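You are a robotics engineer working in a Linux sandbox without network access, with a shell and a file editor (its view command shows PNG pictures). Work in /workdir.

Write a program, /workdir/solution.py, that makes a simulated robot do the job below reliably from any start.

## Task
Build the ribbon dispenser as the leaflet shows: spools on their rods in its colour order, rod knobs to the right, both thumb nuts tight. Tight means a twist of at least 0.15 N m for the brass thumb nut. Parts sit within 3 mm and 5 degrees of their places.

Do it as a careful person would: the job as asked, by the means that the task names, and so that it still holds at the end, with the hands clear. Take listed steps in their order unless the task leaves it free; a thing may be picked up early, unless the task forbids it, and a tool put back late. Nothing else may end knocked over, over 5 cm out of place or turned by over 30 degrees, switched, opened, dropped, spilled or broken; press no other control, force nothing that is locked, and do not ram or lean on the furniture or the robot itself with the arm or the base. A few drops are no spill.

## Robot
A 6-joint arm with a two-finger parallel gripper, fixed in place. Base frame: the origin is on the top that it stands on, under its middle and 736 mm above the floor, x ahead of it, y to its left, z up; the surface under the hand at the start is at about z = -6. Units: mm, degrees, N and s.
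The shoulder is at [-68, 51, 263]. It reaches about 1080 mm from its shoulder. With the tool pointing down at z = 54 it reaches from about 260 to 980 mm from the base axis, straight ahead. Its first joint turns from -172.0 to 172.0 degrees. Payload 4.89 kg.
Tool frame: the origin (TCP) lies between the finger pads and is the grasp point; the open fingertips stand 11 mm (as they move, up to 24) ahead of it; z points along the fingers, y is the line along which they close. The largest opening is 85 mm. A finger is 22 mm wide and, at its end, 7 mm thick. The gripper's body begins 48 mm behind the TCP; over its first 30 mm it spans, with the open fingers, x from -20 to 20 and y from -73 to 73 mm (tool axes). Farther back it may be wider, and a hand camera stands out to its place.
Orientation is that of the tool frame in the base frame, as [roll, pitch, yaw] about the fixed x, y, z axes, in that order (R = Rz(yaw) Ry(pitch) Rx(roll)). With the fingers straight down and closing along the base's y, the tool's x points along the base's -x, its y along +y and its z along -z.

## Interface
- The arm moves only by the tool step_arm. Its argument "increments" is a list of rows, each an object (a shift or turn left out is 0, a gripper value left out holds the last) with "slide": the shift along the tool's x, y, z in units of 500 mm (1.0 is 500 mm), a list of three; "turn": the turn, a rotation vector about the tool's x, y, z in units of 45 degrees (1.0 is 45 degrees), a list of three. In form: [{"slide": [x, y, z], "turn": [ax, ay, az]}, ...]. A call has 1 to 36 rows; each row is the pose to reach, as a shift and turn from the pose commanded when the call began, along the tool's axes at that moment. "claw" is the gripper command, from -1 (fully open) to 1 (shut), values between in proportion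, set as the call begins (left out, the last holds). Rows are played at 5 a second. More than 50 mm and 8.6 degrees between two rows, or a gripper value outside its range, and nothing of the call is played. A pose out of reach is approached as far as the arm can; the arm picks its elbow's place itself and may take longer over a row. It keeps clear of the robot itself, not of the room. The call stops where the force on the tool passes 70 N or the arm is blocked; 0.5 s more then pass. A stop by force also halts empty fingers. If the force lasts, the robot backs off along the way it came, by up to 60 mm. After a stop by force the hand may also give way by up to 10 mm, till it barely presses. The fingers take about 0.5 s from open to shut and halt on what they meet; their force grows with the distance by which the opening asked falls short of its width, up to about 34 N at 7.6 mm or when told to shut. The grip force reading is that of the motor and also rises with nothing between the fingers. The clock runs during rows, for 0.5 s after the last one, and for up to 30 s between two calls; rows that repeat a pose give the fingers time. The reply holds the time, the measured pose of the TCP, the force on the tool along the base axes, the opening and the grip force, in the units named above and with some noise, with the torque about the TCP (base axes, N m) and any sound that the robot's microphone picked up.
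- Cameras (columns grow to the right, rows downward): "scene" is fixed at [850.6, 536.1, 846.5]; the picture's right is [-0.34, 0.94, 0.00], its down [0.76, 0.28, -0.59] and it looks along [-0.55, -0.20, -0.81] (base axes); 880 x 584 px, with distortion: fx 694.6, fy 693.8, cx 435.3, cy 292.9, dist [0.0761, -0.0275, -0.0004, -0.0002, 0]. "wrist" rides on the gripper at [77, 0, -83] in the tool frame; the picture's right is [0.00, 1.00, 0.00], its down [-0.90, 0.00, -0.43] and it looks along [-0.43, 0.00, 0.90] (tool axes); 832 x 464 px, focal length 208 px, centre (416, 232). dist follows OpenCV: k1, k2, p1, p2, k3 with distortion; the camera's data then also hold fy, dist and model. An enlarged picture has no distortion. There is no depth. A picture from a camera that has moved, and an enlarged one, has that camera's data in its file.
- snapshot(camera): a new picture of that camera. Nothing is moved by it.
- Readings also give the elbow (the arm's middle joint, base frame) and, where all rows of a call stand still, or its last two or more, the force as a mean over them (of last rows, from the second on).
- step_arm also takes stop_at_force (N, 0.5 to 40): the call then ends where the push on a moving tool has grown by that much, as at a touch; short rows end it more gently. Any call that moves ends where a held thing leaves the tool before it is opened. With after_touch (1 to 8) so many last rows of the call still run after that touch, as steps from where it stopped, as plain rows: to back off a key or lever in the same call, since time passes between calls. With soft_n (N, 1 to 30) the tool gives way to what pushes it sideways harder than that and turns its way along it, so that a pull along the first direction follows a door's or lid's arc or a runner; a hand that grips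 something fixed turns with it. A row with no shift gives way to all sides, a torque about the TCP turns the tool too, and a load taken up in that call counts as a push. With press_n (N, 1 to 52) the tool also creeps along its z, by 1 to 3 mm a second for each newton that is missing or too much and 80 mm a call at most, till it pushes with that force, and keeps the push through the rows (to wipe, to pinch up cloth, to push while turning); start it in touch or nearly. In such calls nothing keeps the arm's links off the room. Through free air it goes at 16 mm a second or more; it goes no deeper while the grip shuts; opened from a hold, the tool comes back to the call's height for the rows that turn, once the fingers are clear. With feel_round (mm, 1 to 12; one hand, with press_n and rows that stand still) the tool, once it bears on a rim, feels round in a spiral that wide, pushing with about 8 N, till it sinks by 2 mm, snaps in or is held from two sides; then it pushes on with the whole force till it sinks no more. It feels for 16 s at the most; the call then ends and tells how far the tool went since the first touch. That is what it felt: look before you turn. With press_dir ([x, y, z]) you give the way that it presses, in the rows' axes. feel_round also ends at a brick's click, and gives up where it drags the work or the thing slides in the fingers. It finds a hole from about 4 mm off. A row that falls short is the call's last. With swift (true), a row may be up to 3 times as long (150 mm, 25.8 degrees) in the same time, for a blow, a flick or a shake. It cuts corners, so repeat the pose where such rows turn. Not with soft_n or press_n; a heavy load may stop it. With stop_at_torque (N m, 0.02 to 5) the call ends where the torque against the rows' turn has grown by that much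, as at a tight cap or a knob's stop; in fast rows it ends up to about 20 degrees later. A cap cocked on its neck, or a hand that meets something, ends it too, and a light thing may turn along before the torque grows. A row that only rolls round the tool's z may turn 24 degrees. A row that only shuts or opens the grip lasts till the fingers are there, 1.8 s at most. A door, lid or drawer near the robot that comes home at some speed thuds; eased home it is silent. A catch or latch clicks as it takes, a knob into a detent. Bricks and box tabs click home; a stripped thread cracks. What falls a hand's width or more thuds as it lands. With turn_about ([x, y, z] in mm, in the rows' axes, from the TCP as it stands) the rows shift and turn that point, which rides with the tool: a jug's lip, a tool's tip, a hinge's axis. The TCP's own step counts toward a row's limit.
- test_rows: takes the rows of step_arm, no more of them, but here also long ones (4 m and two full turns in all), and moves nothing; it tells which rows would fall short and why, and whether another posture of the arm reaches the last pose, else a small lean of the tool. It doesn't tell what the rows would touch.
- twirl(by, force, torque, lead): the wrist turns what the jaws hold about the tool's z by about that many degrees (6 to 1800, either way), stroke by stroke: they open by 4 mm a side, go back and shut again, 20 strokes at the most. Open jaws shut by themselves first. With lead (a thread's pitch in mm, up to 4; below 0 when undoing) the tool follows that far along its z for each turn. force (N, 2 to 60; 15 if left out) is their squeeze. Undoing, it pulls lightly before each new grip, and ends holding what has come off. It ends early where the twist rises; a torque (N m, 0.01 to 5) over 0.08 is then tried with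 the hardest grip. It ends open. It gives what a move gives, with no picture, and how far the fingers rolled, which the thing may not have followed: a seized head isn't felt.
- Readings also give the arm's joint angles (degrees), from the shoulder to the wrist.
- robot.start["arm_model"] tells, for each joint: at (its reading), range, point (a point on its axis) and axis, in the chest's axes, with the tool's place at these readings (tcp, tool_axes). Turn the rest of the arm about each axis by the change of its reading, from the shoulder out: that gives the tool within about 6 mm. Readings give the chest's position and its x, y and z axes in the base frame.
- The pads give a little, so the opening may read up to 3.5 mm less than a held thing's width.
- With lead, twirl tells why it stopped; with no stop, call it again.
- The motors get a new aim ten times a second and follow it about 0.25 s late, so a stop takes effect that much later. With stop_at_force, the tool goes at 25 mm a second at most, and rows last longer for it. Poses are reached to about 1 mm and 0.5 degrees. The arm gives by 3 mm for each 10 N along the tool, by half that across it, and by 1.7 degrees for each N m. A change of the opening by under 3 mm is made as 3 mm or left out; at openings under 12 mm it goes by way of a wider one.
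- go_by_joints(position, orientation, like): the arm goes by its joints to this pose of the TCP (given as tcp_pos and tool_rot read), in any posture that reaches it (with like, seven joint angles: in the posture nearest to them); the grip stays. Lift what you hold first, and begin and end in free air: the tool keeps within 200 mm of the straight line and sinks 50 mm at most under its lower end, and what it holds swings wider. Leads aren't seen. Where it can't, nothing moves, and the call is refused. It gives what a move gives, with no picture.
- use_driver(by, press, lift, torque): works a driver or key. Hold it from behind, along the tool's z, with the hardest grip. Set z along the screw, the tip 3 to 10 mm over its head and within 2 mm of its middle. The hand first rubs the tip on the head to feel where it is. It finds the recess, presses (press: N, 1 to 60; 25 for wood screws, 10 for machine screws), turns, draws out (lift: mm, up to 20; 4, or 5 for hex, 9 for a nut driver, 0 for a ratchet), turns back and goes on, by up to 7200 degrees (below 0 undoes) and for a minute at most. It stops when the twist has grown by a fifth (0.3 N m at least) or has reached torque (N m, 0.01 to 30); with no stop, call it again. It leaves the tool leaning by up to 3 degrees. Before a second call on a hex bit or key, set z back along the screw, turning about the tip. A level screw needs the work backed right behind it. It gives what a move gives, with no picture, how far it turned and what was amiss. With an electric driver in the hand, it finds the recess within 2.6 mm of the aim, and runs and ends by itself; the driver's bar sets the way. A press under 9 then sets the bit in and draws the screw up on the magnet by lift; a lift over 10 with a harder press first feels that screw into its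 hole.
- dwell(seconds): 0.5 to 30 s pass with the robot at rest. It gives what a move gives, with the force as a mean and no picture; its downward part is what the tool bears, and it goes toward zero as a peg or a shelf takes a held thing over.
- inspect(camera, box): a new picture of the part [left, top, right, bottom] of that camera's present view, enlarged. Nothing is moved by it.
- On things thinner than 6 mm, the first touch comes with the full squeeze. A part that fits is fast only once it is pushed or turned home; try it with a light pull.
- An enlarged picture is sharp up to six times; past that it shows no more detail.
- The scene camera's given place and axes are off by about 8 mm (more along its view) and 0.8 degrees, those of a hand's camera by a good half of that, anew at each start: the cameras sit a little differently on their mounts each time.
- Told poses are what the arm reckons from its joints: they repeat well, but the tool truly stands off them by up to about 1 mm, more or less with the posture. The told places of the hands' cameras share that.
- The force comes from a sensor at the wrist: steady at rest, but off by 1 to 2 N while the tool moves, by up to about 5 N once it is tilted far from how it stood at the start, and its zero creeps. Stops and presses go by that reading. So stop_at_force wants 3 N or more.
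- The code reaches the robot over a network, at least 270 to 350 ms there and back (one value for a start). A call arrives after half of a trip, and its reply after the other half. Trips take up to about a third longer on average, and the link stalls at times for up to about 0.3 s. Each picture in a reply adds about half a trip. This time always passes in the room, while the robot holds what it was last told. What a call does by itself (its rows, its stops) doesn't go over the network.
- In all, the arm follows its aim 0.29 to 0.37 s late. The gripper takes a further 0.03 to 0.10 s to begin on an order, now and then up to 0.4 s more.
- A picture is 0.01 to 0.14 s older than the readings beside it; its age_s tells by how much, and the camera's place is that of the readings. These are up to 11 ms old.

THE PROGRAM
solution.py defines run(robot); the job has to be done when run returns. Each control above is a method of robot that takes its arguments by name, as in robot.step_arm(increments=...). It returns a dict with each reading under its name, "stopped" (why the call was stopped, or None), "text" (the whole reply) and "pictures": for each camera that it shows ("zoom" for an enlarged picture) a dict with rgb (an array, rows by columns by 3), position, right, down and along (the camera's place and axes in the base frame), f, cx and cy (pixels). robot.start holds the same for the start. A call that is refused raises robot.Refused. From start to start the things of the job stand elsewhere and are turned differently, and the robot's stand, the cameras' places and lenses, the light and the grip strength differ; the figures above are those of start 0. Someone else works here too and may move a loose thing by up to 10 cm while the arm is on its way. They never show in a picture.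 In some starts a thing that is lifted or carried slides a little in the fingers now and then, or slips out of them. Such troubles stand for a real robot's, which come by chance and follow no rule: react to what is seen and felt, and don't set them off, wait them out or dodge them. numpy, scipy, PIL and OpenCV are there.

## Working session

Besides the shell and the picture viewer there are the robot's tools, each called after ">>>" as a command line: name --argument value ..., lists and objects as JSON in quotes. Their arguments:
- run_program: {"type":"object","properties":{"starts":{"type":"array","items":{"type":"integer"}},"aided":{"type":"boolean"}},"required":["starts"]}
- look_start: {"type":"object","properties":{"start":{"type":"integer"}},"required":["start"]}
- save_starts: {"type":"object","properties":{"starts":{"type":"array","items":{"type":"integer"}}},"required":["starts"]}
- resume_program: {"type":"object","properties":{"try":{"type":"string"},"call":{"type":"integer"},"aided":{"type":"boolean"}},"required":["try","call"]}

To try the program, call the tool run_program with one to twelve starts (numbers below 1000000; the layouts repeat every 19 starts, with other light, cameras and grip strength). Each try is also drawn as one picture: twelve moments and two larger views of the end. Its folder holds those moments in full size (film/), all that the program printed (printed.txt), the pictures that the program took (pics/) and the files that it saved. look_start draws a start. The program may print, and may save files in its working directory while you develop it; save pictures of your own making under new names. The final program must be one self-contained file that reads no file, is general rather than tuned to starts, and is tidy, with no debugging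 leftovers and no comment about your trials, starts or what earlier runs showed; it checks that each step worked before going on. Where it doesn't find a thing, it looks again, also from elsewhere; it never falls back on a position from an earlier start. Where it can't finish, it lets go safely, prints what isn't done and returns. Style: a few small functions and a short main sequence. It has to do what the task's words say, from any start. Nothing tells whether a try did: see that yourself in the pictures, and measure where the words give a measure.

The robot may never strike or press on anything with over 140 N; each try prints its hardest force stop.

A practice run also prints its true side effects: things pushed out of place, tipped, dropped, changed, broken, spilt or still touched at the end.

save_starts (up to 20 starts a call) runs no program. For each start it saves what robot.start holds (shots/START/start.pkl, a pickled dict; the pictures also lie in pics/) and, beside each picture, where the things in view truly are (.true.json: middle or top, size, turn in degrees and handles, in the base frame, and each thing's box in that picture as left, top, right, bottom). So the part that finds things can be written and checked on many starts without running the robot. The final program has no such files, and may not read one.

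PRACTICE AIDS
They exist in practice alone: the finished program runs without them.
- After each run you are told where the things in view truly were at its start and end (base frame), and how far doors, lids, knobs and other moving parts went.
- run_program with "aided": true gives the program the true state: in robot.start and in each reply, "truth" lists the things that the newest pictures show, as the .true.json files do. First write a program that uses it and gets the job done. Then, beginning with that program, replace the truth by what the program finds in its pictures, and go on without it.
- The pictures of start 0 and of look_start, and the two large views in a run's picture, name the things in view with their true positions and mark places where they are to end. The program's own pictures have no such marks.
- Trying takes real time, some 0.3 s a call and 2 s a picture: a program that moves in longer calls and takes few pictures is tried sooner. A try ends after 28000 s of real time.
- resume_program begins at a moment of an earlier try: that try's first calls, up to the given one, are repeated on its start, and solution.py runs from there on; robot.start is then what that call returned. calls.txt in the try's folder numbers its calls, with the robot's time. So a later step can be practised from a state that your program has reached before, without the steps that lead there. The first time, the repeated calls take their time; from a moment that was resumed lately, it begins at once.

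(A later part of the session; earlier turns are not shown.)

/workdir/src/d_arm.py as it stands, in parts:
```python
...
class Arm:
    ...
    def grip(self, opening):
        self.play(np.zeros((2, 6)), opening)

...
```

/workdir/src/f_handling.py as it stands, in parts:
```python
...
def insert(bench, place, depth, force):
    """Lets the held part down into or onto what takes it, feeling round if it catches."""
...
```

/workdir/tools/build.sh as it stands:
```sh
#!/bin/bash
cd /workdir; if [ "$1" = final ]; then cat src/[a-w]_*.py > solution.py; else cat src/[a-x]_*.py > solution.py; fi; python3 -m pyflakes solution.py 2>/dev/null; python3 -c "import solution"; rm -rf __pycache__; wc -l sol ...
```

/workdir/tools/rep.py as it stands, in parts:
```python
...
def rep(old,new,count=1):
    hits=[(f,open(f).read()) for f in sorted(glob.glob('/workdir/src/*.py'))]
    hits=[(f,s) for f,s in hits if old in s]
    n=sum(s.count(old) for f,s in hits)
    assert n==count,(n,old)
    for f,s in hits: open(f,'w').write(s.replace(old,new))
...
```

```bash
cd /workdir && cat src/e_bench.py src/f_handling.py
```

```text
# ---------------------------------------------------------------- the bench

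TRAVEL_HEIGHT = 150.0
LOOKOUTS = (-190, -30), (0, -100), (190, -30), (290, -110), (290, 40), (0, 40), (-260, 20), (-230, -150)
STUDS = shift(-50, -70), shift(50, -70)
LEAFLET = shift(0, 330), (260, 150, 270)


def gaze(target, distance, lean, swing=0.0):
    """A tool pose from which the camera has a target in view."""
    return shift(*target[:3, 3]) @ pointing(homeward(target) + swing, lean) @ shift(0.6 * lean - 35, 0, 83 - distance)


def outward(pose):
    """A pose, shifted to the middle of the arm's reach."""
    return shift(*FIRST_AXIS + 480 * unit(pose[:2, 3] - FIRST_AXIS) - pose[:2, 3]) @ pose


class Bench:
    """What the robot knows of the work: where the dispenser and the parts are, and what the hand holds."""

    def __init__(self, robot):
        self.arm = Arm(robot)
        self.board = self.base = None       # the dispenser's frame, as first seen and now
        self.loose, self.racks = [], []
        self.built = []                     # parts with their poses in the dispenser's frame
        self.held = None
        self.lost = None                    # where the part in work was last, if it fell or was missed
        self.overview = None

    def on_board(self, pose):
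        return shift(*pose[:2, 3], self.board[2, 3]) @ turn(z=bearing(pose[:, 0]))

    def parts(self):
        """All parts that are not in the hand."""
        return self.loose + [part._replace(pose=self.base @ part.pose) for part in self.built]

    def solids(self):
        return [(part.pose, part.kind.half) for part in self.parts()]

    def clearance(self, points, own=None):
        """How near points come to anything but the board, and the part and rack at own."""
        solids = [solid for solid in self.solids() + self.racks if own is None or apart(solid[0], own) > 8]
        solids += [(self.base, BASE.half), (self.board @ LEAFLET[0], LEAFLET[1])]
        solids += [(self.base @ stud, (5, 5, 50)) for stud in STUDS]
        return min(distances(points, *solid).min() for solid in solids)

    def look(self, middle, half):
        view = self.arm.look(middle, half)
        view.screens = self.solids()
        return view

    def travel(self, goal, **options):
        """Goes up, across and down to a goal; near the robot, the hand may have to turn farther out."""
        height = max(self.board[2, 3] + TRAVEL_HEIGHT, min(self.arm.aim[2, 3], goal[2, 3]))
        first, last = (shift(z=max(height - pose[2, 3], 0)) @ pose for pose in (self.arm.aim, goal))
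        for detour in ((), (outward(first), outward(last))):
            route = first, first, *detour, last, last, goal
            if self.arm.can_reach(*route):
                return self.arm.move(*route, **options)
        raise Trouble("the arm finds no way")

    def look_down(self, ground, reach, *ways):
        """A view of the board from the first of these distances and leans that is in reach, if any is."""
        for goal in filter(self.arm.can_reach, (gaze(ground, *way) for way in ways)):
            self.travel(goal, opening=85)
            return self.arm.look(ground, (reach, reach, 0))
        return None

    def sight_base(self):
        """Finds the base roughly with the scene camera, and takes the hand over it, high above the leaflet."""
        height, width = self.arm.robot.start["pictures"]["scene"]["rgb"].shape[:2]
        self.arm.move(shift(z=380 - self.arm.aim[2, 3]) @ self.arm.aim, opening=85)
        for swing in (0, 35, -70):
            self.arm.move(turn(z=swing) @ self.arm.aim)
            view = View(self.arm.robot.inspect(camera="scene", box=[0, 0, width, height])["pictures"]["zoom"])
            share, pose = find_base(view, np.array([400.0, 0, 0]), 600, (5, 5, 6, 0, 0, 2))
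            if share > 0.8:
                self.board = self.base = pose
                return self.arm.move(shift(z=380 - pose[2, 3]) @ gaze(pose, 83, 0, -90))
        raise Trouble("the base is not in sight")

    def calibrate(self):
        """Finds the base and the true mount of the hand's camera from five views of the base."""
        middle, views, poses = self.base @ shift(z=22), [], []
        for lean, swing in ((0, -90), (35, -90), (0, 0), (35, 90), (0, 90)):
            self.arm.move(gaze(middle, 200, lean, swing))
            views.append(self.arm.look(middle, (130, 130, 0)))
            share, pose = find_base(views[-1], self.base[:3, 3], 120, (5, 5, 8, 1, 1, 2))
            if share < 0.6:
                raise Trouble("the base is not where it was seen")
            poses.append(pose)
        terms = np.vstack([np.c_[np.eye(3), -view.pose[:3, :3]] for view in views])
        places = np.linalg.lstsq(terms, np.concatenate([pose[:3, 3] for pose in poses]), rcond=None)[0]
        for view in views:
            view.pose = view.pose @ shift(*places[3:])
        pose = refine(views, BASE.shape, shift(*places[:3]) @ turn(z=bearing(poses[-1][:, 0])),
                      (5, 5, 5, 0, 0, 2), (4, 2, 1, 0.7), mount_spread=(5, 5, 5, 1, 1, 1))
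        if min(support(view, BASE.shape, pose) for view in views) < 0.72:
            self.base = self.on_board(poses[-1])
            raise Trouble("the views of the base do not agree")
        self.board = self.base = pose
        self.arm.mount = inv(views[0].told) @ views[0].pose

    def look_at_base(self):
        """Measures the base afresh, as it is loose."""
        view = self.look(self.base @ shift(z=22), (115, 135, 0))
        if self.held:
            view.screens.append((self.arm.pose @ self.held.pose, self.held.part.kind.half))
        share, pose = fit(view, BASE.shape, self.on_board(self.base), (1.5, 1.5, 0.2, 0, 0, 0.7))
        if share < 0.6:
            view.screens = []
            share, pose = find_base(view, self.on_board(self.base)[:3, 3], 120, (3, 3, 3, 0, 0, 2))
            if share > 0.5:
                self.base = self.on_board(pose)
            raise Trouble("the base is not where it was")
        self.base = pose

    def survey(self, spot):
        """Looks down on a spot; notes and returns the loose parts round it."""
        ground = self.on_board(spot)
        view = self.look_down(ground, 185, (340, 15), (300, 0), (280, 30), (260, -15))
        if not view:
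            return []
        seen = [part for part in find_parts(view, ground[:3, 3], 180)
                if distances(self.on_board(part.pose)[:3, 3], self.base, BASE.half) > 0]

        def outdated(old):
            gone = apart(old.pose, ground) < 150 and view.shows(apply(old.pose, old.kind.shape[:, :3])).all()
            return gone or any(apart(old.pose, new.pose) < 22 or old.name == new.name in RIBBONS for new in seen)

        self.loose, self.overview = seen + [part for part in self.loose if not outdated(part)], view
        return seen

    def examine(self, name, spot, others):
        """Looks from two sides for a part that may lie in any way near a spot; notes and returns it."""
        ground = self.on_board(spot)
        views = [self.look_down(ground, 130, *ways) for ways in (((260, 5), (240, -15)), ((260, 30), (240, 35, 90)))]
        if not all(views):
            return None
        for view in views:
            view.screens = [(self.base @ part.pose, part.kind.half) for part in self.built]
        part = find_fallen(views, name, ground[:3, 3], 120, others)
        if part:
            self.loose = [old for old in self.loose if old.name != name or apart(old.pose, part.pose) > 22] + [part]
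        return part

    def locate(self, name):
        """Looks for a part where it was last seen, then all over the board."""
        known = sorted((part.pose for part in self.loose if part.name == name), key=lambda pose: apart(pose, self.base))
        lookouts = [self.board @ shift(*place) for place in LOOKOUTS]
        others = [self.base @ part.pose for part in self.built if part.name == name]
        if self.lost is None:
            for spot in known + lookouts:
                found = [part for part in self.survey(spot) if part.name == name]
                if found:
                    return min(found, key=lambda part: apart(part.pose, spot))
        else:
            known, others = [self.lost], others + known
        for spot in known + lookouts:
            hints = [part.pose for part in self.survey(spot)
                     if part.name == name and all(apart(part.pose, other) > 15 for other in others)]
            for place in hints + [spot]:
                part = self.examine(name, place, others)
                if part:
                    return part
        raise Trouble("the part is not to be found")


# ---------------------------------------------------------------- handling

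# The part as it lay, the grip on it, its pose in the tool frame and its edges as the camera sees them.
Hold = namedtuple("Hold", "part grip pose edges")


def best_reachable(arm, choices):
    """Of (merit, tool pose, choice) entries, the best choice that the arm reaches."""
    for _, tool, choice in best_first(choices)[:80]:
        if abs(heading_and_tilt(tool)[0] - homeward(tool)) < 160 and arm.can_reach(outward(tool), tool):
            return choice
    raise Trouble("there is no room for the hand")


def choose_grip(bench, part, heading):
    """The grip on a part that has room, is quick to use and lies near a heading, with the part's turn for it."""
    choices = []
    for rank, grip in enumerate(part.kind.grips):
        hand = np.vstack([hand_points(grip.opening), *finger_solids(grip.width)])
        for twin in part.kind.twins:
            tool = part.pose @ twin @ grip.tool
            points = apply(tool, hand)
            if tool[2, 2] < -0.47 and points[:, 2].min() > bench.board[2, 3] - 1:
                room = bench.clearance(points, part.pose)
                detour = abs(wrap(heading_and_tilt(tool)[0] - bearing(bench.base[:, 0]) - heading))
                merit = min(4 * room, room + 6, 14) - 7 * rank - detour / 60 - 12 * abs(tool[2, 1])
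                choices += [(merit, tool, (grip, twin))] * (room > -3)
    return best_reachable(bench.arm, choices)


def free_place(bench, part, grip, twin):
    """A pose in front of the base to put a part down at, with room for this grip and the next."""
    following = next(a for a, b in zip(part.kind.grips, part.kind.grips[1:]) if b is grip)
    body = body_points(part.kind.half)
    points = np.vstack([body, *(apply(each.tool, hand_points(each.opening)) for each in (grip, following))])
    choices = []
    for x, y, heading in itertools.product(range(-240, 241, 20), range(-150, -49, 20), range(0, 360, 45)):
        pose = bench.board @ shift(x, y) @ turn(z=heading) @ grip.put_down
        near = apart(pose, part.pose) < 200 and norm(pose[:2, 3] - FIRST_AXIS) > 330
        if near and bench.clearance(apply(pose, body), part.pose) > 8:
            room = bench.clearance(apply(pose, points), part.pose)
            way = apart(pose, part.pose) + abs(x) + 2 * norm(between(part.pose @ twin, pose)[3:])
            seen = bench.overview.shows(apply(pose, body)).all()
            choices += [(min(room, 12) + 10 * seen - way / 60, pose @ grip.tool, pose)] * (room > 4)
    return best_reachable(bench.arm, choices)


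def hover_over(bench, part, grip, twin):
    """Holds the open hand over a part; returns the part's pose, turned for the grip, as seen from there."""
    kind, pose, turned = part.kind, part.pose, part.pose @ twin
    bench.travel(shift(z=55) @ turned @ grip.tool, opening=grip.opening)
    for _ in range(4):
        share, seen = fit(bench.look(pose, np.add(kind.half, 25)), kind.shape, pose, part.play)
        if share < 0.55:
            break
        turned = min((squared(kind, seen) @ each for each in kind.twins), key=lambda new: norm(between(turned, new)[3:]))
        if apart(seen, pose) < 3:
            return turned
        pose = seen
        bench.arm.move(shift(z=55) @ turned @ grip.tool)
    raise Trouble("the part is not where it was")


def pick(bench, part, grip, twin):
    """Takes hold of a part, and notes how it looks in the fingers."""
    arm, shape = bench.arm, part.kind.shape
    bench.loose, bench.lost = [other for other in bench.loose if other is not part], part.pose
    pose = hover_over(bench, part, grip, twin)
    arm.move(shift(z=50) @ pose @ grip.tool)
    arm.move_exactly(pose @ grip.tool)
    arm.grip(0)
    slack = between(arm.pose, pose @ grip.tool) * (1, 0, 1, 0, 1, 0)
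    held = bench.held = Hold(part._replace(pose=pose), grip, offset(slack) @ inv(grip.tool), shape)
    view = view_of_held(bench)
    seen = fit(view, shape, arm.pose @ held.pose, (0.7,) * 6)[1]
    centred = shift(y=(inv(arm.pose) @ seen - held.pose)[1, 3]) @ held.pose
    bench.held, bench.lost = held._replace(pose=centred, edges=trace(view, shape, seen, arm.pose @ centred)), None


def still_holding(bench):
    """Tells whether the fingers hold a part; if it has gone, notes where."""
    if bench.held and abs(bench.arm.opening - bench.held.grip.width) > 3.5:
        bench.held, bench.lost = None, bench.arm.pose @ bench.held.pose
    return bench.held is not None


def view_of_held(bench):
    if not still_holding(bench):
        raise Trouble("the part is not in the fingers")
    return bench.arm.look(bench.arm.pose @ bench.held.pose, np.add(bench.held.part.kind.half, 15))


def look_at_held(bench):
    """Measures how far the part has slid in the fingers."""
    view, tool, held = view_of_held(bench), bench.arm.pose, bench.held
    shape = moved(held.edges, held.pose)
    share, pose = fit(view, shape, tool, (0, 0.3, 0, 0, 0, 0))
    slid_share, slid_pose = fit(view, shape, tool, (4, 0.3, 4, 0, 5, 0))
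    if slid_share > share + 0.06:
        share, pose = slid_share, slid_pose
    if share < 0.45:
        raise Trouble("the part has slid too far in the fingers")
    bench.held = held._replace(pose=inv(tool) @ pose @ held.pose)


def low_route(bench, goal):
    """A straight way to a goal, lifted no more than it takes for the hand and its load to clear things."""
    load = apply(bench.held.pose, body_points(bench.held.part.kind.half))
    points = np.vstack([hand_points(bench.arm.opening), load])

    def is_clear(pose):
        placed = apply(pose, points)
        return min(bench.clearance(placed), placed[:, 2].min() - bench.board[2, 3]) > 6

    poses = [bench.arm.aim] + line_of_poses(bench.arm.aim, goal, 15)
    lifts = [next((z for z in range(0, 150, 4) if is_clear(shift(z=z) @ pose)), 150) for pose in poses]
    lifts = [min(max(lifts[:index + 3]), max(lifts[max(index - 2, 0):])) for index in range(len(lifts))]
    route = [shift(z=z) @ pose for z, pose in zip(lifts, poses)]
    return [route[0], *route, route[-1], goal]


def carry(bench, pose):
    """Takes the held part to a pose in free air, and looks how it then sits in the fingers."""
    goal = pose @ inv(bench.held.pose)
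    route = low_route(bench, goal)
    if bench.arm.can_reach(*route):
        bench.arm.move(*route, step=16)
    else:
        bench.travel(goal, step=25)
    look_at_held(bench)


def guide(bench, pose):
    """Takes the held part a short way, gently."""
    bench.arm.move_exactly(pose @ inv(bench.held.pose))


def height_over(bench, pose):
    if not still_holding(bench):
        raise Trouble("the part is not in the fingers")
    return (bench.arm.pose @ bench.held.pose - pose)[2, 3]


def lower(bench, pose, force):
    """Lowers the held part till it touches; tells how far it then is above a pose."""
    if not bench.arm.go(shift(z=-5 - force / 2) @ pose @ inv(bench.held.pose), step=2, stop_at_force=force):
        raise Trouble("nothing is felt under the part")
    return height_over(bench, pose)


def insert(bench, place, depth, force):
    """Lets the held part down into or onto what takes it, feeling round if it catches."""
    arm, pose = bench.arm, bench.base @ place
    guide(bench, shift(z=depth + 3) @ pose)
    if lower(bench, pose, force) > 2.5:
        arm.play(np.zeros((2, 6)), press_n=force, feel_round=3, press_dir=(-arm.aim[2, :3]).tolist())
        arm.aim = arm.pose
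        if height_over(bench, pose) > 2.5:
            raise Trouble("the part does not go in")


def release(bench, spread=8):
    """Opens the fingers a little and draws them back."""
    arm = bench.arm
    arm.grip(min(arm.opening + spread, 85))
    bench.held = None
    arm.move(arm.aim @ shift(z=-60), step=12)


def take(bench, name, heading):
    """Gets a part into a grip in which it can be fitted, putting it down in between if need be."""
    part = bench.locate(name)
    for _ in range(5):
        grip, twin = choose_grip(bench, part, heading)
        if grip.put_down is None:
            return pick(bench, part, grip, twin)
        pose = free_place(bench, part, grip, twin)
        pick(bench, part, grip, twin)
        carry(bench, shift(z=9) @ pose)
        guide(bench, shift(z=5) @ pose)
        if abs(lower(bench, pose, 4)) > 4:
            raise Trouble("the part does not rest on the board")
        release(bench, 14)
        level = 1 - abs(pose[2, :3])
        part = part._replace(pose=pose, play=np.r_[5 * level, 3 - 3 * level].round())
        bench.loose.append(part)
    raise Trouble("there is no room for the hand")


def sits(bench, part):
    """Tells whether the camera sees a part at its place in the dispenser."""
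    pose = bench.base @ part.pose
    view = bench.look(pose, np.add(part.kind.half, 25))
    share, seen = fit(view, part.kind.shape, pose, (*1.5 - 1.2 * abs(pose[2, :3]), 0.7, 0.7, 0.7))
    return share > 0.45 and norm(between(pose, seen)[:3]) < 3.5


def confirm(bench, part):
    if not sits(bench, part):
        bench.travel(gaze(bench.base @ part.pose, 170, 10), opening=85)
        bench.look_at_base()
        if not sits(bench, part):
            bench.lost = bench.base @ part.pose
            raise Trouble("the part does not sit at its place")
    bench.built.append(part)


def let_go(bench):
    """Puts what the hand holds back where it lay, and lifts the hand clear."""
    if still_holding(bench):
        source = bench.lost = bench.held.part.pose
        try:
            carry(bench, shift(z=25) @ source)
            insert(bench, inv(bench.base) @ source, 20, 4)
        except Trouble as trouble:
            print(f"Putting the part back: {trouble}.")
    release(bench)
```

```bash
cd /workdir && cat src/g_steps.py src/x_debug.py; cat tools/st.sh
```

```text
# ---------------------------------------------------------------- the leaflet's steps

ROWS = {47: ("teal", "purple", "blue"), -13: ("pink", "red", "yellow")}    # by y, from left to right
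SPOOL_LANES = (-18, -24.5), (5, -1.5), (23, 22.5)                          # x on the way down and at rest
ROD_PATH = ((50, 56, 15), (39, 52.5, 15), (33, 51, 15), (27, 51.2, 15), (22, 52.3, 9), (12, 50.6, 8), (4, 51.5, 5.5),
            (-11, 50.6, 4.5), (-19, 51.5, 3), (-30, 54.3, 0), (-65.7, 54.3, 0))   # tip: x, z, slope
ROD_FEELERS = (0, 1.2), (0, -1.2), (1.2, 0), (-1.2, 0), (0, 2.4), (0, -2.4)                      # y, z
THREAD_PITCH, TIGHT = 1.0, 0.165


def get_bearings(bench):
    if bench.base is None:
        bench.sight_base()
    bench.calibrate()
    for place in LOOKOUTS[2::-1]:
        bench.survey(bench.board @ shift(*place))
    bench.racks = [(bench.on_board(part.pose), part.kind.rack) for part in bench.loose if part.kind.rack]


def fit_panel(bench, x):
    take(bench, "panel", 270)
    place = shift(x, 17, 37.5) @ turn(z=270 if bench.held.grip is PANEL.grips[0] else 90)
    carry(bench, bench.base @ shift(z=22) @ place)
    bench.look_at_base()
    insert(bench, place, 14, 8)
    release(bench)
    confirm(bench, Part("panel", PANEL, place))


def fit_spool(bench, colour, lane, y):
    """Brings a spool in from the front; in the front row the hand is tipped away from the back one."""
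    stance = turn(z=180) @ turn(x=-15 if y < 0 else 0) @ turn(y=90)
    place = shift(lane[1], y, 48) @ stance
    take(bench, colour, 135)
    carry(bench, bench.base @ shift(lane[0] / 2, -105, 56) @ stance)
    bench.look_at_base()
    for point in ((lane[0], -75, 55), (lane[0], y, 55), (lane[1], y, 51)):
        guide(bench, bench.base @ shift(*point) @ stance)
    if lower(bench, bench.base @ place, 4) > 3:
        raise Trouble("the spool does not sit in the cradle")
    release(bench, 5.5)
    confirm(bench, Part(colour, SPOOL, place))


def thread(bench, y):
    """Feeds the held rod through a row of spools; backs it out again if it finds no way."""
    def feed(index, feeler, force):
        x, z, slope = ROD_PATH[index]
        pose = bench.base @ shift(x, y + feeler[0], z + feeler[1]) @ turn(z=180) @ turn(y=slope) @ shift(-ROD.half[0])
        return not bench.arm.go(pose @ inv(bench.held.pose), step=3, stop_at_force=force)

    reached, feeler, feelers = -1, (0, 0), list(ROD_FEELERS)
    while reached < len(ROD_PATH) - 1:
        if feed(reached + 1, feeler, 3.5):
            reached += 1
        elif not still_holding(bench):
            raise Trouble("the part is not in the fingers")
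        elif feelers:
            feeler, reached = feelers.pop(0), max(reached - 1, 0)
            feed(reached, feeler, 6)
        else:
            for index in range(reached, -1, -1):
                feed(index, (0, 0), 10)
            raise Trouble("the rod catches")


def fit_rod(bench, y):
    """The rod drags the spools against the left panel; so it goes in a little too far and brings them back."""
    place = shift(5, y, 53) @ turn(z=180)
    take(bench, "rod", 180)
    carry(bench, bench.base @ shift(118, 0, 22) @ place @ turn(y=15))
    bench.look_at_base()
    thread(bench, y)
    bench.arm.move_exactly(shift(*3.7 * bench.base[:3, 0]) @ bench.arm.pose)
    lower(bench, bench.arm.aim @ bench.held.pose, 3)
    release(bench)
    confirm(bench, Part("rod", ROD, place))


def fit_bar(bench):
    place = shift(0, -70, 34.5) @ turn(z=180)
    take(bench, "bar", 180)
    carry(bench, bench.base @ shift(z=28) @ place)
    bench.look_at_base()
    insert(bench, place, 20, 5)
    release(bench)
    confirm(bench, Part("bar", BAR, place))


def roll(arm, angle, step, sink=0.0, **options):
    """Turns the tool about its own z."""
    count = int(abs(angle) / step) + 1
    return arm.play(np.linspace(np.zeros(6), (0, 0, sink, 0, 0, angle), count + 1)[1:], **options)


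def twist(arm):
    """The torque about the upright, as the middle one of three readings."""
    readings = []
    for _ in range(3):
        arm.play(np.zeros((1, 6)))
        readings.append(arm.reply["ft_torque"][2])
    return np.median(readings)


def tighten(arm, zero):
    """Turns on till the twist is ample or the fingers slip over the knurl; returns the greatest twist."""
    greatest = 0
    for _ in range(9):
        roll(arm, 5, 5)
        now = twist(arm) - zero
        greatest = max(greatest, now)
        if greatest > 1.5 * TIGHT or (greatest > TIGHT and now < greatest - 0.01):
            break
    return greatest


def screw_down(arm):
    """Runs a nut down in strokes, each from the same heading, then tightens it by degrees."""
    start, stroke = arm.pose, 270
    for _ in range(14):
        seated = roll(arm, stroke, 15, THREAD_PITCH * stroke / 360, stop_at_torque=0.1)
        turned = heading_and_tilt(start)[0] - heading_and_tilt(arm.aim)[0]
        start = shift(z=-THREAD_PITCH * turned / 360) @ start
        arm.grip(31)
        roll(arm, -turned, 24)
        arm.move(start)
        zero = twist(arm) if seated else 0
        arm.grip(0)
        if seated and tighten(arm, zero) > TIGHT:
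            return
    raise Trouble("the nut does not get tight")


def fit_nut(bench, stud):
    heading = homeward(bench.base @ stud) + 138 - bearing(bench.base[:, 0])
    place = stud @ shift(z=46.5) @ turn(z=heading)
    take(bench, "nut", heading)
    carry(bench, bench.base @ shift(z=20) @ place)
    bench.look_at_base()
    insert(bench, shift(z=6) @ place, 5, 4)
    screw_down(bench.arm)
    release(bench, 5.5)
    confirm(bench, Part("nut", NUT, place))


def steps():
    yield "finding the base", get_bearings, ()
    yield "right panel", fit_panel, (40.5,)
    yield "left panel", fit_panel, (-40.5,)
    for y, colours in ROWS.items():
        for colour, lane in zip(colours, SPOOL_LANES):
            yield f"{colour} spool", fit_spool, (colour, lane, y)
        yield f"rod of the {colours[0]} spool's row", fit_rod, (y,)
    yield "guide bar", fit_bar, ()
    yield "left nut", fit_nut, (STUDS[0],)
    yield "right nut", fit_nut, (STUDS[1],)


def attempt(bench, title, step, arguments):
    """Tries a step a few times; tells whether it worked."""
    for _ in range(5):
        try:
            step(bench, *arguments)
            return True
        except Trouble as trouble:
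            print(f"{title}: {trouble}.")
            let_go(bench)
    return False


def run(robot):
    bench, todo = Bench(robot), list(steps())
    while todo and attempt(bench, *todo[0]):
        todo.pop(0)
    if bench.base is not None:
        bench.survey(bench.base)
    print("Not done: " + ", ".join(title for title, *_ in todo) if todo else "The dispenser is built.")


# ---- debug
import pickle, sys
np.set_printoptions(suppress=True,precision=1,linewidth=200)
LOG=[]; DBG={'bench':None,'calls':0}
def note(*a):
    with open('debug.txt','a') as f: print(*a,file=f)
def dump(p):
    with open('log.pkl','ab') as f: pickle.dump(p,f)
def W(pose):
    b=DBG['bench']; B=np.eye(4) if b is None or b.board is None else b.board
    return inv(B)@pose
def who(n=2):
    f=sys._getframe(n); out=[]
    while f and f.f_code.co_name not in('attempt','run'):
        if f.f_code.co_name[0] not in '_<' and f.f_code.co_name not in('go','move'): out.append(f.f_code.co_name)
        f=f.f_back
    return '<'.join(out[:2])
class Spy:
    def __init__(s,r): s.r=r; s.last=None
    def __getattr__(s,n):
        a=getattr(s.r,n)
        if n in('start','Refused'): return a
        def _f(**k):
            s.last=a(**k); DBG['calls']+=1
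            if n=='test_rows' and 'every row is in reach' not in s.last['text']: note('  test_rows',who(),s.last['text'][:160].replace('\n',' '))
            return s.last
        return _f
_binit=Bench.__init__
def _dinit(self,robot):
    DBG['bench']=self; self.board=None; _binit(self,Spy(robot))
Bench.__init__=_dinit
_look=Arm.look
def _dlook(self,*a,**k):
    v=_look(self,*a,**k); r=self.robot.last
    p=dict(r['pictures']['zoom']); p.update(tool=self.pose,opening=self.opening,mount=self.mount,truth=r.get('truth'),board=DBG['bench'].board,held=DBG['bench'].held and DBG['bench'].held.pose)
    p['rgb']=cv2.imencode('.png',p['rgb'])[1]
    v.number=len(LOG); v.truth=r.get('truth'); LOG.append(0); dump(p)
    return v
Arm.look=_dlook
_fit=fit
def fit(view,shape,pose,spread):
    u,q=_fit(view,shape,pose,spread); w=who()
    if 'find_' in w or not hasattr(view,'number'): return u,q
    dump(dict(fit=view.number,shape=np.float32(shape),pose=q,prior=pose,screens=view.screens,who=w))
    c=q@DBG['bench'].held.pose if 'look_at_held' in w else q
    if 'base' in w.split('<')[0]: c=c@shift(z=25)
    t=''
    if view.truth:
        th=min(view.truth,key=lambda t:norm(np.array(t['centre'])-c[:3,3]))
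        t=f"-true {th['name'][:10]} {W(c)[:3,3]-W(shift(*th['centre']))[:3,3]} tilt {th['tilt']}"
    note(f'  FIT v{view.number} {w} {u:.2f}',W(c)[:3,3],'d',between(pose,q),t)
    return u,q
_play=Arm.play
def _dplay(self,steps,*a,**k):
    try: return _play(self,steps,*a,**k)
    finally:
        r=self.reply; p=W(self.pose); R=W(np.eye(4))[:3,:3]
        extra=[l for l in r['text'].split('\n') if l.split(':')[0] not in ('time','tcp_pos','tool_rot','ft_force','ft_torque','opening','finger_force','joint angles','elbow','chest position','chest axes',"joints allow a turn about the tool's z of",'mean force','stops so far') and 'changed by as much' not in l]
        note(f"    #{DBG['calls']} t{r['time']:.0f}",who(),p[:3,3],'F',R@r['ft_force'],f"Tz {r['ft_torque'][2]}",'op',r['opening'],'STOP' if r['stopped'] else '',*[e[:150] for e in extra])
Arm.play=_dplay
_survey=Bench.survey
def _dsurvey(self,spot):
    seen=_survey(self,spot)
    note(f'  SURVEY v{self.overview.number}',*[f"{p.name}{'^' if abs(p.pose[2,2])<.5 else ''}{W(p.pose)[:2,3].round().astype(int)}" for p in seen])
    return seen
Bench.survey=_dsurvey
_examine=Bench.examine
def _dexamine(self,name,spot,others):
    p=_examine(self,name,spot,others); n=len(LOG)-1
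    dump(dict(examine=n-1,name=name,ground=self.on_board(spot),others=others,screens=[(self.base@q.pose,q.kind.half) for q in self.built]))
    if p:
        for k in (n-1,n): dump(dict(fit=k,shape=np.float32(p.kind.shape),pose=p.pose,screens=[],who='examine'))
    note(f'  EXAMINE v{n-1}',name,p and (W(p.pose)[:3,3],p.pose[2,:3].round(2).tolist()),'true',*[(W(shift(*t['centre']))[:3,3],t['tilt']) for t in self.arm.robot.last.get('truth') or [] if name in t['name']])
    return p
Bench.examine=_dexamine
_tighten=tighten
def tighten(arm,zero):
    g=_tighten(arm,zero); note(f'  TIGHT {g:.2f} zero {zero}',arm.reply['finger_force']); return g
_attempt=attempt
def attempt(bench,title,*a):
    note('STEP',title); return _attempt(bench,title,*a)
_print=print
def print(*a,**k):
    _print(*a,**k)
    if 'file' not in k: note('PRINT',*a)
#!/bin/bash
# st.sh run "step regexp" [grep filter]
cd /workdir; awk -v p="$2" '/^STEP/{on=($0~p)} on' runs/$1/debug.txt | grep -E "${3:-.}" | sed -E 's/ +/ /g; s/\[ /[/g; s/\. / /g; s/\.\]/]/g; s/ \]/]/g; s/<fit_[a-z]*//; s/ Tz -?0\.0[0-9]?//; s/<carry//' | cut -c1-${4:-150}
```

```bash
cd /workdir && tools/build.sh && cp -r src /tmp/src_v2a && ls runs | tail -5
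```

```text
1356 solution.py
019_start16
019_start3
019_start5
019_start7
019_start8
```

>>> run_program --starts '[5,12]' --aided true

```text
start 5: the program crashed; ended at 4 s after 3 calls; force stops 0; side effects: none; picture: runs/020_start5/film.png
truly, at the start (base frame, mm): green side panel middle [82.0, 374.0, 37.0], turned 48.0 degrees; green side panel middle [119.0, 415.0, 37.0], turned 48.0 degrees; spool rod middle [319.0, 624.0, 22.0], turned -132.0 degrees; spool rod middle [356.0, 664.0, 22.0], turned -132.0 degrees; pink ribbon spool middle [151.0, 271.0, 16.0], turned 48.0 degrees; red ribbon spool middle [458.0, 597.0, 16.0], turned 99.0 degrees; yellow ribbon spool middle [470.0, 475.0, 16.0], turned 48.0 degrees; teal ribbon spool middle [333.0, 267.0, 15.0], turned 37.0 degrees; purple ribbon spool middle [410.0, 536.0, 16.0], turned 48.0 degrees; blue ribbon spool middle [207.0, 342.0, 16.0], turned 48.0 degrees; guide bar middle [390.0, 708.0, 21.0], turned 138.0 degrees; brass thumb nut middle [289.0, 334.0, 12.0], turned -144.0 degrees; brass thumb nut middle [354.0, 388.0, 12.0], turned -178.0 degrees; leaflet middle [15.0, 648.0, 132.0], turned 43.0 degrees; dispenser base middle [260.0, 482.0, 30.0], turned 48.0 degrees; cream work board middle [279.0, 466.0, 10.0], turned 48.0 degrees
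truly, at the end (base frame, mm): green side panel middle [82.0, 374.0, 37.0], turned 48.0 degrees; green side panel middle [119.0, 415.0, 37.0], turned 48.0 degrees; spool rod middle [319.0, 624.0, 22.0], turned -132.0 degrees; spool rod middle [356.0, 664.0, 22.0], turned -132.0 degrees; pink ribbon spool middle [151.0, 271.0, 16.0], turned 48.0 degrees; red ribbon spool middle [458.0, 597.0, 16.0], turned 99.0 degrees; yellow ribbon spool middle [470.0, 475.0, 16.0], turned 48.0 degrees; teal ribbon spool middle [333.0, 267.0, 15.0], turned 37.0 degrees; purple ribbon spool middle [410.0, 536.0, 16.0], turned 48.0 degrees; blue ribbon spool middle [207.0, 342.0, 16.0], turned 48.0 degrees; guide bar middle [390.0, 708.0, 21.0], turned 138.0 degrees; brass thumb nut middle [289.0, 334.0, 12.0], turned -144.0 degrees; brass thumb nut middle [354.0, 388.0, 12.0], turned -178.0 degrees; leaflet middle [15.0, 648.0, 132.0], turned 43.0 degrees; dispenser base middle [260.0, 482.0, 30.0], turned 48.0 degrees; cream work board middle [279.0, 466.0, 10.0], turned 48.0 degrees
Traceback (most recent call last):
  File "solution.py", line 1265, in run
    while todo and attempt(bench, *todo[0]):
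                   ~~~~~~~^^^^^^^^^^^^^^^^^
  File "solution.py", line 1352, in attempt
    note('STEP',title); return _attempt(bench,title,*a)
                               ~~~~~~~~^^^^^^^^^^^^^^^^
  File "solution.py", line 1255, in attempt
    step(bench, *arguments)
    ~~~~^^^^^^^^^^^^^^^^^^^
  File "solution.py", line 1105, in get_bearings
    bench.sight_base()
    ~~~~~~~~~~~~~~~~^^
  File "solution.py", line 781, in sight_base
    share, pose = find_base(view, np.array([400.0, 0, 0]), 600, (5, 5, 6, 0, 0, 2))
                  ~~~~~~~~~^^^^^^^^^^^^^^^^^^^^^^^^^^^^^^^^^^^^^^^^^^^^^^^^^^^^^^^^
  File "solution.py", line 580, in find_base
    fits = [fit(view, BASE.shape, pose, spread, (3, 1.5))
            ~~~^^^^^^^^^^^^^^^^^^^^^^^^^^^^^^^^^^^^^^^^^^
TypeError: fit() takes 4 positional arguments but 5 were given

start 12: the program crashed; ended at 4 s after 3 calls; force stops 0; side effects: none; picture: runs/020_start12/film.png
truly, at the start (base frame, mm): green side panel middle [103.0, 353.0, 29.0], turned 47.0 degrees; green side panel middle [140.0, 393.0, 29.0], turned 47.0 degrees; spool rod middle [342.0, 600.0, 15.0], turned -133.0 degrees; spool rod middle [379.0, 641.0, 15.0], turned -133.0 degrees; pink ribbon spool middle [171.0, 250.0, 9.0], turned 47.0 degrees; red ribbon spool middle [500.0, 574.0, 9.0], turned -142.0 degrees; yellow ribbon spool middle [491.0, 451.0, 9.0], turned 47.0 degrees; teal ribbon spool middle [296.0, 170.0, 7.0], turned -37.0 degrees; purple ribbon spool middle [422.0, 526.0, 9.0], turned 128.0 degrees; blue ribbon spool middle [228.0, 319.0, 9.0], turned 47.0 degrees; guide bar middle [414.0, 685.0, 14.0], turned 137.0 degrees; brass thumb nut middle [347.0, 316.0, 5.0], turned -69.0 degrees; brass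 thumb nut middle [448.0, 386.0, 5.0], turned -146.0 degrees; cream work board middle [301.0, 443.0, 3.0], turned 47.0 degrees; dispenser base middle [282.0, 460.0, 23.0], turned 47.0 degrees
truly, at the end (base frame, mm): green side panel middle [103.0, 353.0, 29.0], turned 47.0 degrees; green side panel middle [140.0, 393.0, 29.0], turned 47.0 degrees; spool rod middle [342.0, 600.0, 15.0], turned -133.0 degrees; spool rod middle [379.0, 641.0, 15.0], turned -133.0 degrees; pink ribbon spool middle [171.0, 250.0, 9.0], turned 47.0 degrees; red ribbon spool middle [500.0, 574.0, 9.0], turned -142.0 degrees; yellow ribbon spool middle [491.0, 451.0, 9.0], turned 47.0 degrees; teal ribbon spool middle [296.0, 170.0, 7.0], turned -37.0 degrees; purple ribbon spool middle [422.0, 526.0, 9.0], turned 128.0 degrees; blue ribbon spool middle [228.0, 319.0, 9.0], turned 47.0 degrees; guide bar middle [414.0, 685.0, 14.0], turned 137.0 degrees; brass thumb nut middle [347.0, 316.0, 5.0], turned -69.0 degrees; brass thumb nut middle [448.0, 386.0, 5.0], turned -146.0 degrees
Traceback (most recent call last):
  File "solution.py", line 1265, in run
    while todo and attempt(bench, *todo[0]):
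                   ~~~~~~~^^^^^^^^^^^^^^^^^
  File "solution.py", line 1352, in attempt
    note('STEP',title); return _attempt(bench,title,*a)
                               ~~~~~~~~^^^^^^^^^^^^^^^^
  File "solution.py", line 1255, in attempt
    step(bench, *arguments)
    ~~~~^^^^^^^^^^^^^^^^^^^
  File "solution.py", line 1105, in get_bearings
    bench.sight_base()
    ~~~~~~~~~~~~~~~~^^
  File "solution.py", line 781, in sight_base
    share, pose = find_base(view, np.array([400.0, 0, 0]), 600, (5, 5, 6, 0, 0, 2))
                  ~~~~~~~~~^^^^^^^^^^^^^^^^^^^^^^^^^^^^^^^^^^^^^^^^^^^^^^^^^^^^^^^^
  File "solution.py", line 580, in find_base
    fits = [fit(view, BASE.shape, pose, spread, (3, 1.5))
            ~~~^^^^^^^^^^^^^^^^^^^^^^^^^^^^^^^^^^^^^^^^^^
TypeError: fit() takes 4 positional arguments but 5 were given
```

```bash
cd /workdir && sed -i 's/^def fit(view,shape,pose,spread):/def fit(view,shape,pose,spread,*a):/; s/u,q=_fit(view,shape,pose,spread);/u,q=_fit(view,shape,pose,spread,*a);/' src/x_debug.py && tools/build.sh
```

```text
1356 solution.py
```

>>> run_program --starts '[12]' --aided true

```text
start 12: the program crashed; ended at 62 s after 30 calls; force stops 0; side effects: none; picture: runs/021_start12/film.png
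truly, at the start (base frame, mm): green side panel middle [103.0, 353.0, 29.0], turned 47.0 degrees; green side panel middle [140.0, 393.0, 29.0], turned 47.0 degrees; spool rod middle [342.0, 600.0, 15.0], turned -133.0 degrees; spool rod middle [379.0, 641.0, 15.0], turned -133.0 degrees; pink ribbon spool middle [171.0, 250.0, 9.0], turned 47.0 degrees; red ribbon spool middle [500.0, 574.0, 9.0], turned -142.0 degrees; yellow ribbon spool middle [491.0, 451.0, 9.0], turned 47.0 degrees; teal ribbon spool middle [296.0, 170.0, 7.0], turned -37.0 degrees; purple ribbon spool middle [422.0, 526.0, 9.0], turned 128.0 degrees; blue ribbon spool middle [228.0, 319.0, 9.0], turned 47.0 degrees; guide bar middle [414.0, 685.0, 14.0], turned 137.0 degrees; brass thumb nut middle [347.0, 316.0, 5.0], turned -69.0 degrees; brass thumb nut middle [448.0, 386.0, 5.0], turned -146.0 degrees; cream work board middle [301.0, 443.0, 3.0], turned 47.0 degrees; dispenser base middle [282.0, 460.0, 23.0], turned 47.0 degrees
truly, at the end (base frame, mm): green side panel middle [103.0, 353.0, 29.0], turned 47.0 degrees; green side panel middle [140.0, 393.0, 29.0], turned 47.0 degrees; spool rod middle [342.0, 600.0, 15.0], turned -133.0 degrees; spool rod middle [379.0, 641.0, 15.0], turned -133.0 degrees; pink ribbon spool middle [171.0, 250.0, 9.0], turned 47.0 degrees; red ribbon spool middle [500.0, 574.0, 9.0], turned -142.0 degrees; yellow ribbon spool middle [491.0, 451.0, 9.0], turned 47.0 degrees; teal ribbon spool middle [296.0, 170.0, 7.0], turned -37.0 degrees; purple ribbon spool middle [422.0, 526.0, 9.0], turned 128.0 degrees; blue ribbon spool middle [228.0, 319.0, 9.0], turned 47.0 degrees; guide bar middle [414.0, 685.0, 14.0], turned 137.0 degrees; brass thumb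 nut middle [347.0, 316.0, 5.0], turned -69.0 degrees; brass thumb nut middle [448.0, 386.0, 5.0], turned -146.0 degrees; dispenser base middle [282.0, 460.0, 23.0], turned 47.0 degrees; cream work board middle [301.0, 443.0, 3.0], turned 47.0 degrees; leaflet middle [72.0, 635.0, 124.0], turned 42.0 degrees
Traceback (most recent call last):
  File "solution.py", line 1265, in run
    while todo and attempt(bench, *todo[0]):
                   ~~~~~~~^^^^^^^^^^^^^^^^^
  File "solution.py", line 1352, in attempt
    note('STEP',title); return _attempt(bench,title,*a)
                               ~~~~~~~~^^^^^^^^^^^^^^^^
  File "solution.py", line 1255, in attempt
    step(bench, *arguments)
    ~~~~^^^^^^^^^^^^^^^^^^^
  File "solution.py", line 1113, in fit_panel
    take(bench, "panel", 270)
    ~~~~^^^^^^^^^^^^^^^^^^^^^
  File "solution.py", line 1047, in take
    grip, twin = choose_grip(bench, part, heading)
                 ~~~~~~~~~~~^^^^^^^^^^^^^^^^^^^^^^
  File "solution.py", line 900, in choose_grip
    choices += [(merit, tool, (grip, twin))] * (room > -3)
               ~~~~~~~~~~~~~~~~~~~~~~~~~~~~~~^~~~~~~~~~~~~
TypeError: can't multiply sequence by non-int of type 'numpy.bool'
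```

```bash
cd /workdir && cat tools/rep.py && python3 - <<'E'
import sys; sys.path.insert(0,'tools')
from rep import *
rep("""                choices += [(merit, tool, (grip, twin))] * (room > -3)""","""                if room > -3:
                    choices.append((merit, tool, (grip, twin)))""")
rep("""            choices += [(min(room, 12) + 10 * seen - way / 60, pose @ grip.tool, pose)] * (room > 4)""","""            if room > 4:
                choices.append((min(room, 12) + 10 * seen - way / 60, pose @ grip.tool, pose))""")
E
tools/build.sh
```

```text
import glob
def rep(old,new,count=1):
    hits=[(f,open(f).read()) for f in sorted(glob.glob('/workdir/src/*.py'))]
    hits=[(f,s) for f,s in hits if old in s]
    n=sum(s.count(old) for f,s in hits)
    assert n==count,(n,old)
    for f,s in hits: open(f,'w').write(s.replace(old,new))
def redef(name,new):
    """replace a whole def (function or method) by name"""
    import re
    n=0
    for f in sorted(glob.glob('/workdir/src/[a-w]*.py')):
        s=open(f).read(); m=re.search(r'^( *)def '+name+r'\(',s,re.M)
        if not m: continue
        ind=len(m.group(1)); lines=s[m.start():].split('\n'); k=1
        while k<len(lines) and (not lines[k].strip() or len(lines[k])-len(lines[k].lstrip())>ind): k+=1
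        j=k
        while not lines[k-1].strip(): k-=1
        if not new: out=s[:m.start()]+'\n'.join(lines[j:])
        else: out=s[:m.start()]+new.strip('\n')+'\n'+'\n'.join(lines[k:])
        open(f,'w').write(out.rstrip('\n')+'\n'); n+=1
    assert n==1,(n,name)
1358 solution.py
```

>>> run_program --starts '[12]' --aided true

```text
start 12: the program ran to its end; ended at 829 s after 465 calls; force stops 0; side effects: none; picture: runs/022_start12/film.png
truly, at the start (base frame, mm): green side panel middle [103.0, 353.0, 29.0], turned 47.0 degrees; green side panel middle [140.0, 393.0, 29.0], turned 47.0 degrees; spool rod middle [342.0, 600.0, 15.0], turned -133.0 degrees; spool rod middle [379.0, 641.0, 15.0], turned -133.0 degrees; pink ribbon spool middle [171.0, 250.0, 9.0], turned 47.0 degrees; red ribbon spool middle [500.0, 574.0, 9.0], turned -142.0 degrees; yellow ribbon spool middle [491.0, 451.0, 9.0], turned 47.0 degrees; teal ribbon spool middle [296.0, 170.0, 7.0], turned -37.0 degrees; purple ribbon spool middle [422.0, 526.0, 9.0], turned 128.0 degrees; blue ribbon spool middle [228.0, 319.0, 9.0], turned 47.0 degrees; guide bar middle [414.0, 685.0, 14.0], turned 137.0 degrees; brass thumb nut middle [347.0, 316.0, 5.0], turned -69.0 degrees; brass thumb nut middle [448.0, 386.0, 5.0], turned -146.0 degrees; cream work board middle [301.0, 443.0, 3.0], turned 47.0 degrees; dispenser base middle [282.0, 460.0, 23.0], turned 47.0 degrees
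truly, at the end (base frame, mm): green side panel middle [242.0, 441.0, 35.0], turned 47.0 degrees; green side panel middle [297.0, 501.0, 35.0], turned 47.0 degrees; spool rod middle [342.0, 600.0, 15.0], turned -133.0 degrees; spool rod middle [251.0, 496.0, 51.0], turned -43.0 degrees; pink ribbon spool middle [182.0, 171.0, 9.0], turned 42.0 degrees; red ribbon spool middle [500.0, 574.0, 9.0], turned -142.0 degrees; yellow ribbon spool middle [491.0, 451.0, 9.0], turned 47.0 degrees; teal ribbon spool middle [232.0, 476.0, 49.0], turned -42.0 degrees; purple ribbon spool middle [247.0, 492.0, 49.0], turned -43.0 degrees; blue ribbon spool middle [262.0, 508.0, 49.0], turned 138.0 degrees; guide bar middle [414.0, 685.0, 14.0], turned 137.0 degrees; brass thumb nut middle [347.0, 316.0, 5.0], turned -69.0 degrees; brass thumb nut middle [448.0, 386.0, 5.0], turned -146.0 degrees; dispenser base middle [282.0, 460.0, 23.0], turned 47.0 degrees; cream work board middle [301.0, 443.0, 3.0], turned 47.0 degrees; leaflet middle [72.0, 635.0, 124.0], turned 42.0 degrees
blue spool: a move was stopped.
blue spool: a move was stopped.
rod of the teal spool's row: there is no room for the hand.
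pink spool: the part is not where it was.
pink spool: a pose is out of reach.
pink spool: a pose is out of reach.
pink spool: a pose is out of reach.
pink spool: a pose is out of reach.
Not done: pink spool, red spool, yellow spool, rod of the pink spool's row, guide bar, left nut, right nut
```

```bash
cd /workdir && tools/st.sh 022_start12 "right panel|teal spool$" . 170
```

```text
STEP right panel
 #29 t61 travel<look_down [-54.3 64 241.7] F [0.5 0.3 0.9] op 85.2 
 SURVEY v8 panel[-200 59] blue[-140 -55] panel[-145 59] pink[-230 -60]
 #33 t70 travel<hover_over [-144.8 59.4 115.6] F [-0.1 -0.1 0.5] op 30.4 
 FIT v9 hover_over<pick 0.88 [-145.1 59 31.5] d [-0.3 0.3 0 0 0 0.1] -true green side [0.5 0 -0.1] tilt 0
 #35 t73 pick<take [-145 59.3 111] F [0.1 -0.1 0.3] op 30.4 
 #36 t76 move_exactly<pick [-145 59.1 61.2] F [-0.2 -0.3 0.4] op 30.4 
 #37 t78 grip<pick [-145 59.1 61.2] F [0.3 -0.7 0.8] op 8.0 
 FIT v10 pick<take 0.75 [-144.9 59.1 31.6] d [-0 0.1 0.1 -0.2 0.2 -0.1] -true green side [-0 -0.6 0.1] tilt 0
 #40 t84 carry [40.4 16.2 88.7] F [0.1 -0.1 -0.1] op 8.0 
 FIT v11 look_at_held 0.73 [40.2 16.1 59] d [-0 0.3 0 -0 -0 -0] -true green side [-0 0.2 1.4] tilt 0
 FIT v11 look_at_held 0.93 [40.3 16.4 56.9] d [-0.3 0.2 2.1 0 -0.1 -0] -true green side [0 0.5 -0.7] tilt 0
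 FIT v12 look_at_base 0.97 [-0.3 0.4 25.2] d [-0.3 0.4 0.2 0 0 0] -true dispenser [-0.4 -0 -0.4] tilt 0
 #43 t86 move_exactly<guide [40.1 17.5 86.4] F [-0 -0.7 -0.3] op 8.0 
 #44 t88 lower<insert [40.5 16.8 80.3] F [0.4 -0.9 -0.4] op 8.0 STOP
 #45 t96 insert [39.9 16.4 68.5] F [0.4 0.8 0.9] Tz -0.11 op 8.0 STOP the tool went since the first touch: [0.0, -0.9, -0.2] stopped in row 2: it sank and bears again, or
 #46 t97 grip<release [39.9 16.4 68.4] F [0.1 -0 0.4] op 16.0 
 #47 t100 release [39.7 16.5 128.4] F [0.4 -0.3 0.1] op 16.0 
 FIT v13 sits<confirm 0.88 [40.3 16.6 37.6] d [0.9 0.2 -0 -0.1 0 0.3] -true green side [0 -0.7 0] tilt 0
STEP teal spool
 #72 t145 travel<look_down [-132.4 -263.7 241.3] F [0.2 0.3 0.3] op 85.2 
 SURVEY v20 nut[-61 -146] teal[-203 -208] pink[-229 -61] blue[-139 -56]
 #77 t154 travel<hover_over [-202.3 -215.7 78.2] F [-0.7 0.5 0.3] Tz -0.12 op 68.0 
 FIT v21 hover_over<pick 1.00 [-203.3 -206.9 9.7] d [-0.6 -0.6 -0.3 -0.5 2.7 0] -true teal ribbo [-0.2 0.1 0.1] tilt 10
 #79 t156 pick<take [-202.8 -215 72.8] F [-0.4 0.6 0.4] op 68.0 
 #80 t160 move_exactly<pick [-203.1 -216.3 22.2] F [-0.5 0.9 0.4] op 68.0 
 #81 t161 move_exactly<pick [-203.2 -216.2 22.2] F [-0.5 1 0.5] op 68.0 
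 #82 t163 move_exactly<pick [-203.2 -216.2 23.4] F [-0.4 0.9 0.1] op 68.0 
 #83 t165 move_exactly<pick [-202.5 -215.3 23.2] F [-0.2 1 0.2] op 68.0 
 #84 t166 grip<pick [-202.5 -215.6 23.3] F [-0.3 0.3 0.4] op 51.2 
 FIT v22 pick<take 0.99 [-202.8 -207 9.7] d [-0.1 0.2 0 -0 -0.1 -0] -true teal ribbo [0.3 0 0.1] tilt 10
 #87 t173 carry<take [-125.2 -150.6 41.7] F [1.8 1.8 1.4] Tz 0.17 op 51.2 
 FIT v23 look_at_held 0.99 [-139.9 -150.3 35.2] d [0 -0.1 0 0 0 -0] -true teal ribbo [0.9 0.3 0.6] tilt 89
 FIT v23 look_at_held 0.99 [-139.9 -150.3 34.9] d [0.2 -0.1 0.2 0 -0.2 -0] -true teal ribbo [0.9 0.3 0.3] tilt 89
 #89 t176 move_exactly<guide [-125.3 -150.6 37.4] F [2.1 2 1.3] Tz 0.18 op 51.2 
 #90 t177 lower<take [-125.4 -150.5 32.8] F [1.8 1.8 1.9] Tz 0.15 op 51.2 STOP
 #91 t179 grip<release [-125.4 -150.5 32.7] F [1.9 1.9 1.9] Tz 0.16 op 65.2 
 #92 t181 release<take [-82.8 -150.4 74.7] F [1.9 2.1 1.3] Tz 0.19 op 65.2 
 #95 t189 travel<hover_over [-135.1 -149.4 150.4] F [0.4 0.2 0.2] op 72.0 
 #96 t191 travel<hover_over [-140 -149.3 96.1] F [0.6 -0.2 -0.1] op 72.0 
 FIT v24 hover_over<pick 0.97 [-139.3 -152.2 26] d [0 -2.2 0.7 0.2 0 0] -true teal ribbo [0.2 -0.1 -0.6] tilt 90
 #98 t193 pick<take [-138.9 -151.8 90.7] F [0.6 -0.3 0.4] op 72.0 
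 #99 t197 move_exactly<pick [-139.3 -152.1 40.7] F [0.4 -0.3 0.6] op 72.0 
 #100 t198 grip<pick [-139.3 -152.1 40.9] F [0.1 -0 0.6] op 51.6 
 FIT v25 pick<take 0.97 [-139.3 -152.3 25.8] d [0.2 0.2 0 0.1 -0.2 -0] -true teal ribbo [0.2 -0.2 0.2] tilt 90
 #103 t204 carry [-8.8 -105.4 70.9] F [-0 -0.1 0.1] op 51.6 
 FIT v26 look_at_held 0.99 [-8.8 -105.6 56] d [0 -0 0 -0 0 0] -true teal ribbo [0.8 -0.3 0.4] tilt 90
 FIT v26 look_at_held 0.98 [-8.9 -105.6 56] d [0.2 0 0 -0 0 0] -true teal ribbo [0.7 -0.3 0.4] tilt 90
 FIT v27 look_at_base 0.87 [0.4 0.1 25.3] d [0.4 0.3 0.3 0 0 0.1] -true dispenser [0.3 -0.4 -0.3] tilt 0
 #106 t208 move_exactly<guide [-17.7 -74.9 69.8] F [0.5 -0.2 0.2] op 51.6 
 #107 t214 move_exactly<guide [-17.5 46.6 69.8] F [0.6 -0 -0.2] op 51.6 
 #108 t216 move_exactly<guide [-17.6 46.5 69.9] F [0.3 0.3 0] op 51.6 
 #109 t217 move_exactly<guide [-17.7 47.9 70] F [0.8 -0.2 -0.2] op 51.6 
 #110 t219 move_exactly<guide [-17.7 47.9 70] F [0.6 -0.1 -0.1] op 51.6 
 #111 t221 move_exactly<guide [-24.2 47.1 66.1] F [0.6 -0 0.1] op 51.6 
 #112 t222 lower [-24.1 47.1 63] F [0.5 0.2 0.9] op 51.6 STOP
 #113 t224 grip<release [-24.1 47.1 63] F [0.6 -0.2 0.2] op 57.6 
 #114 t226 release [-24.3 47.3 123.1] F [0.2 0.1 -0.1] op 57.6 
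 FIT v28 sits<confirm 1.00 [-24.9 46.2 48.3] d [0 0.8 0.8 -0 0.2 -0] -true teal ribbo [-0.5 0.3 0.7] tilt 90
```

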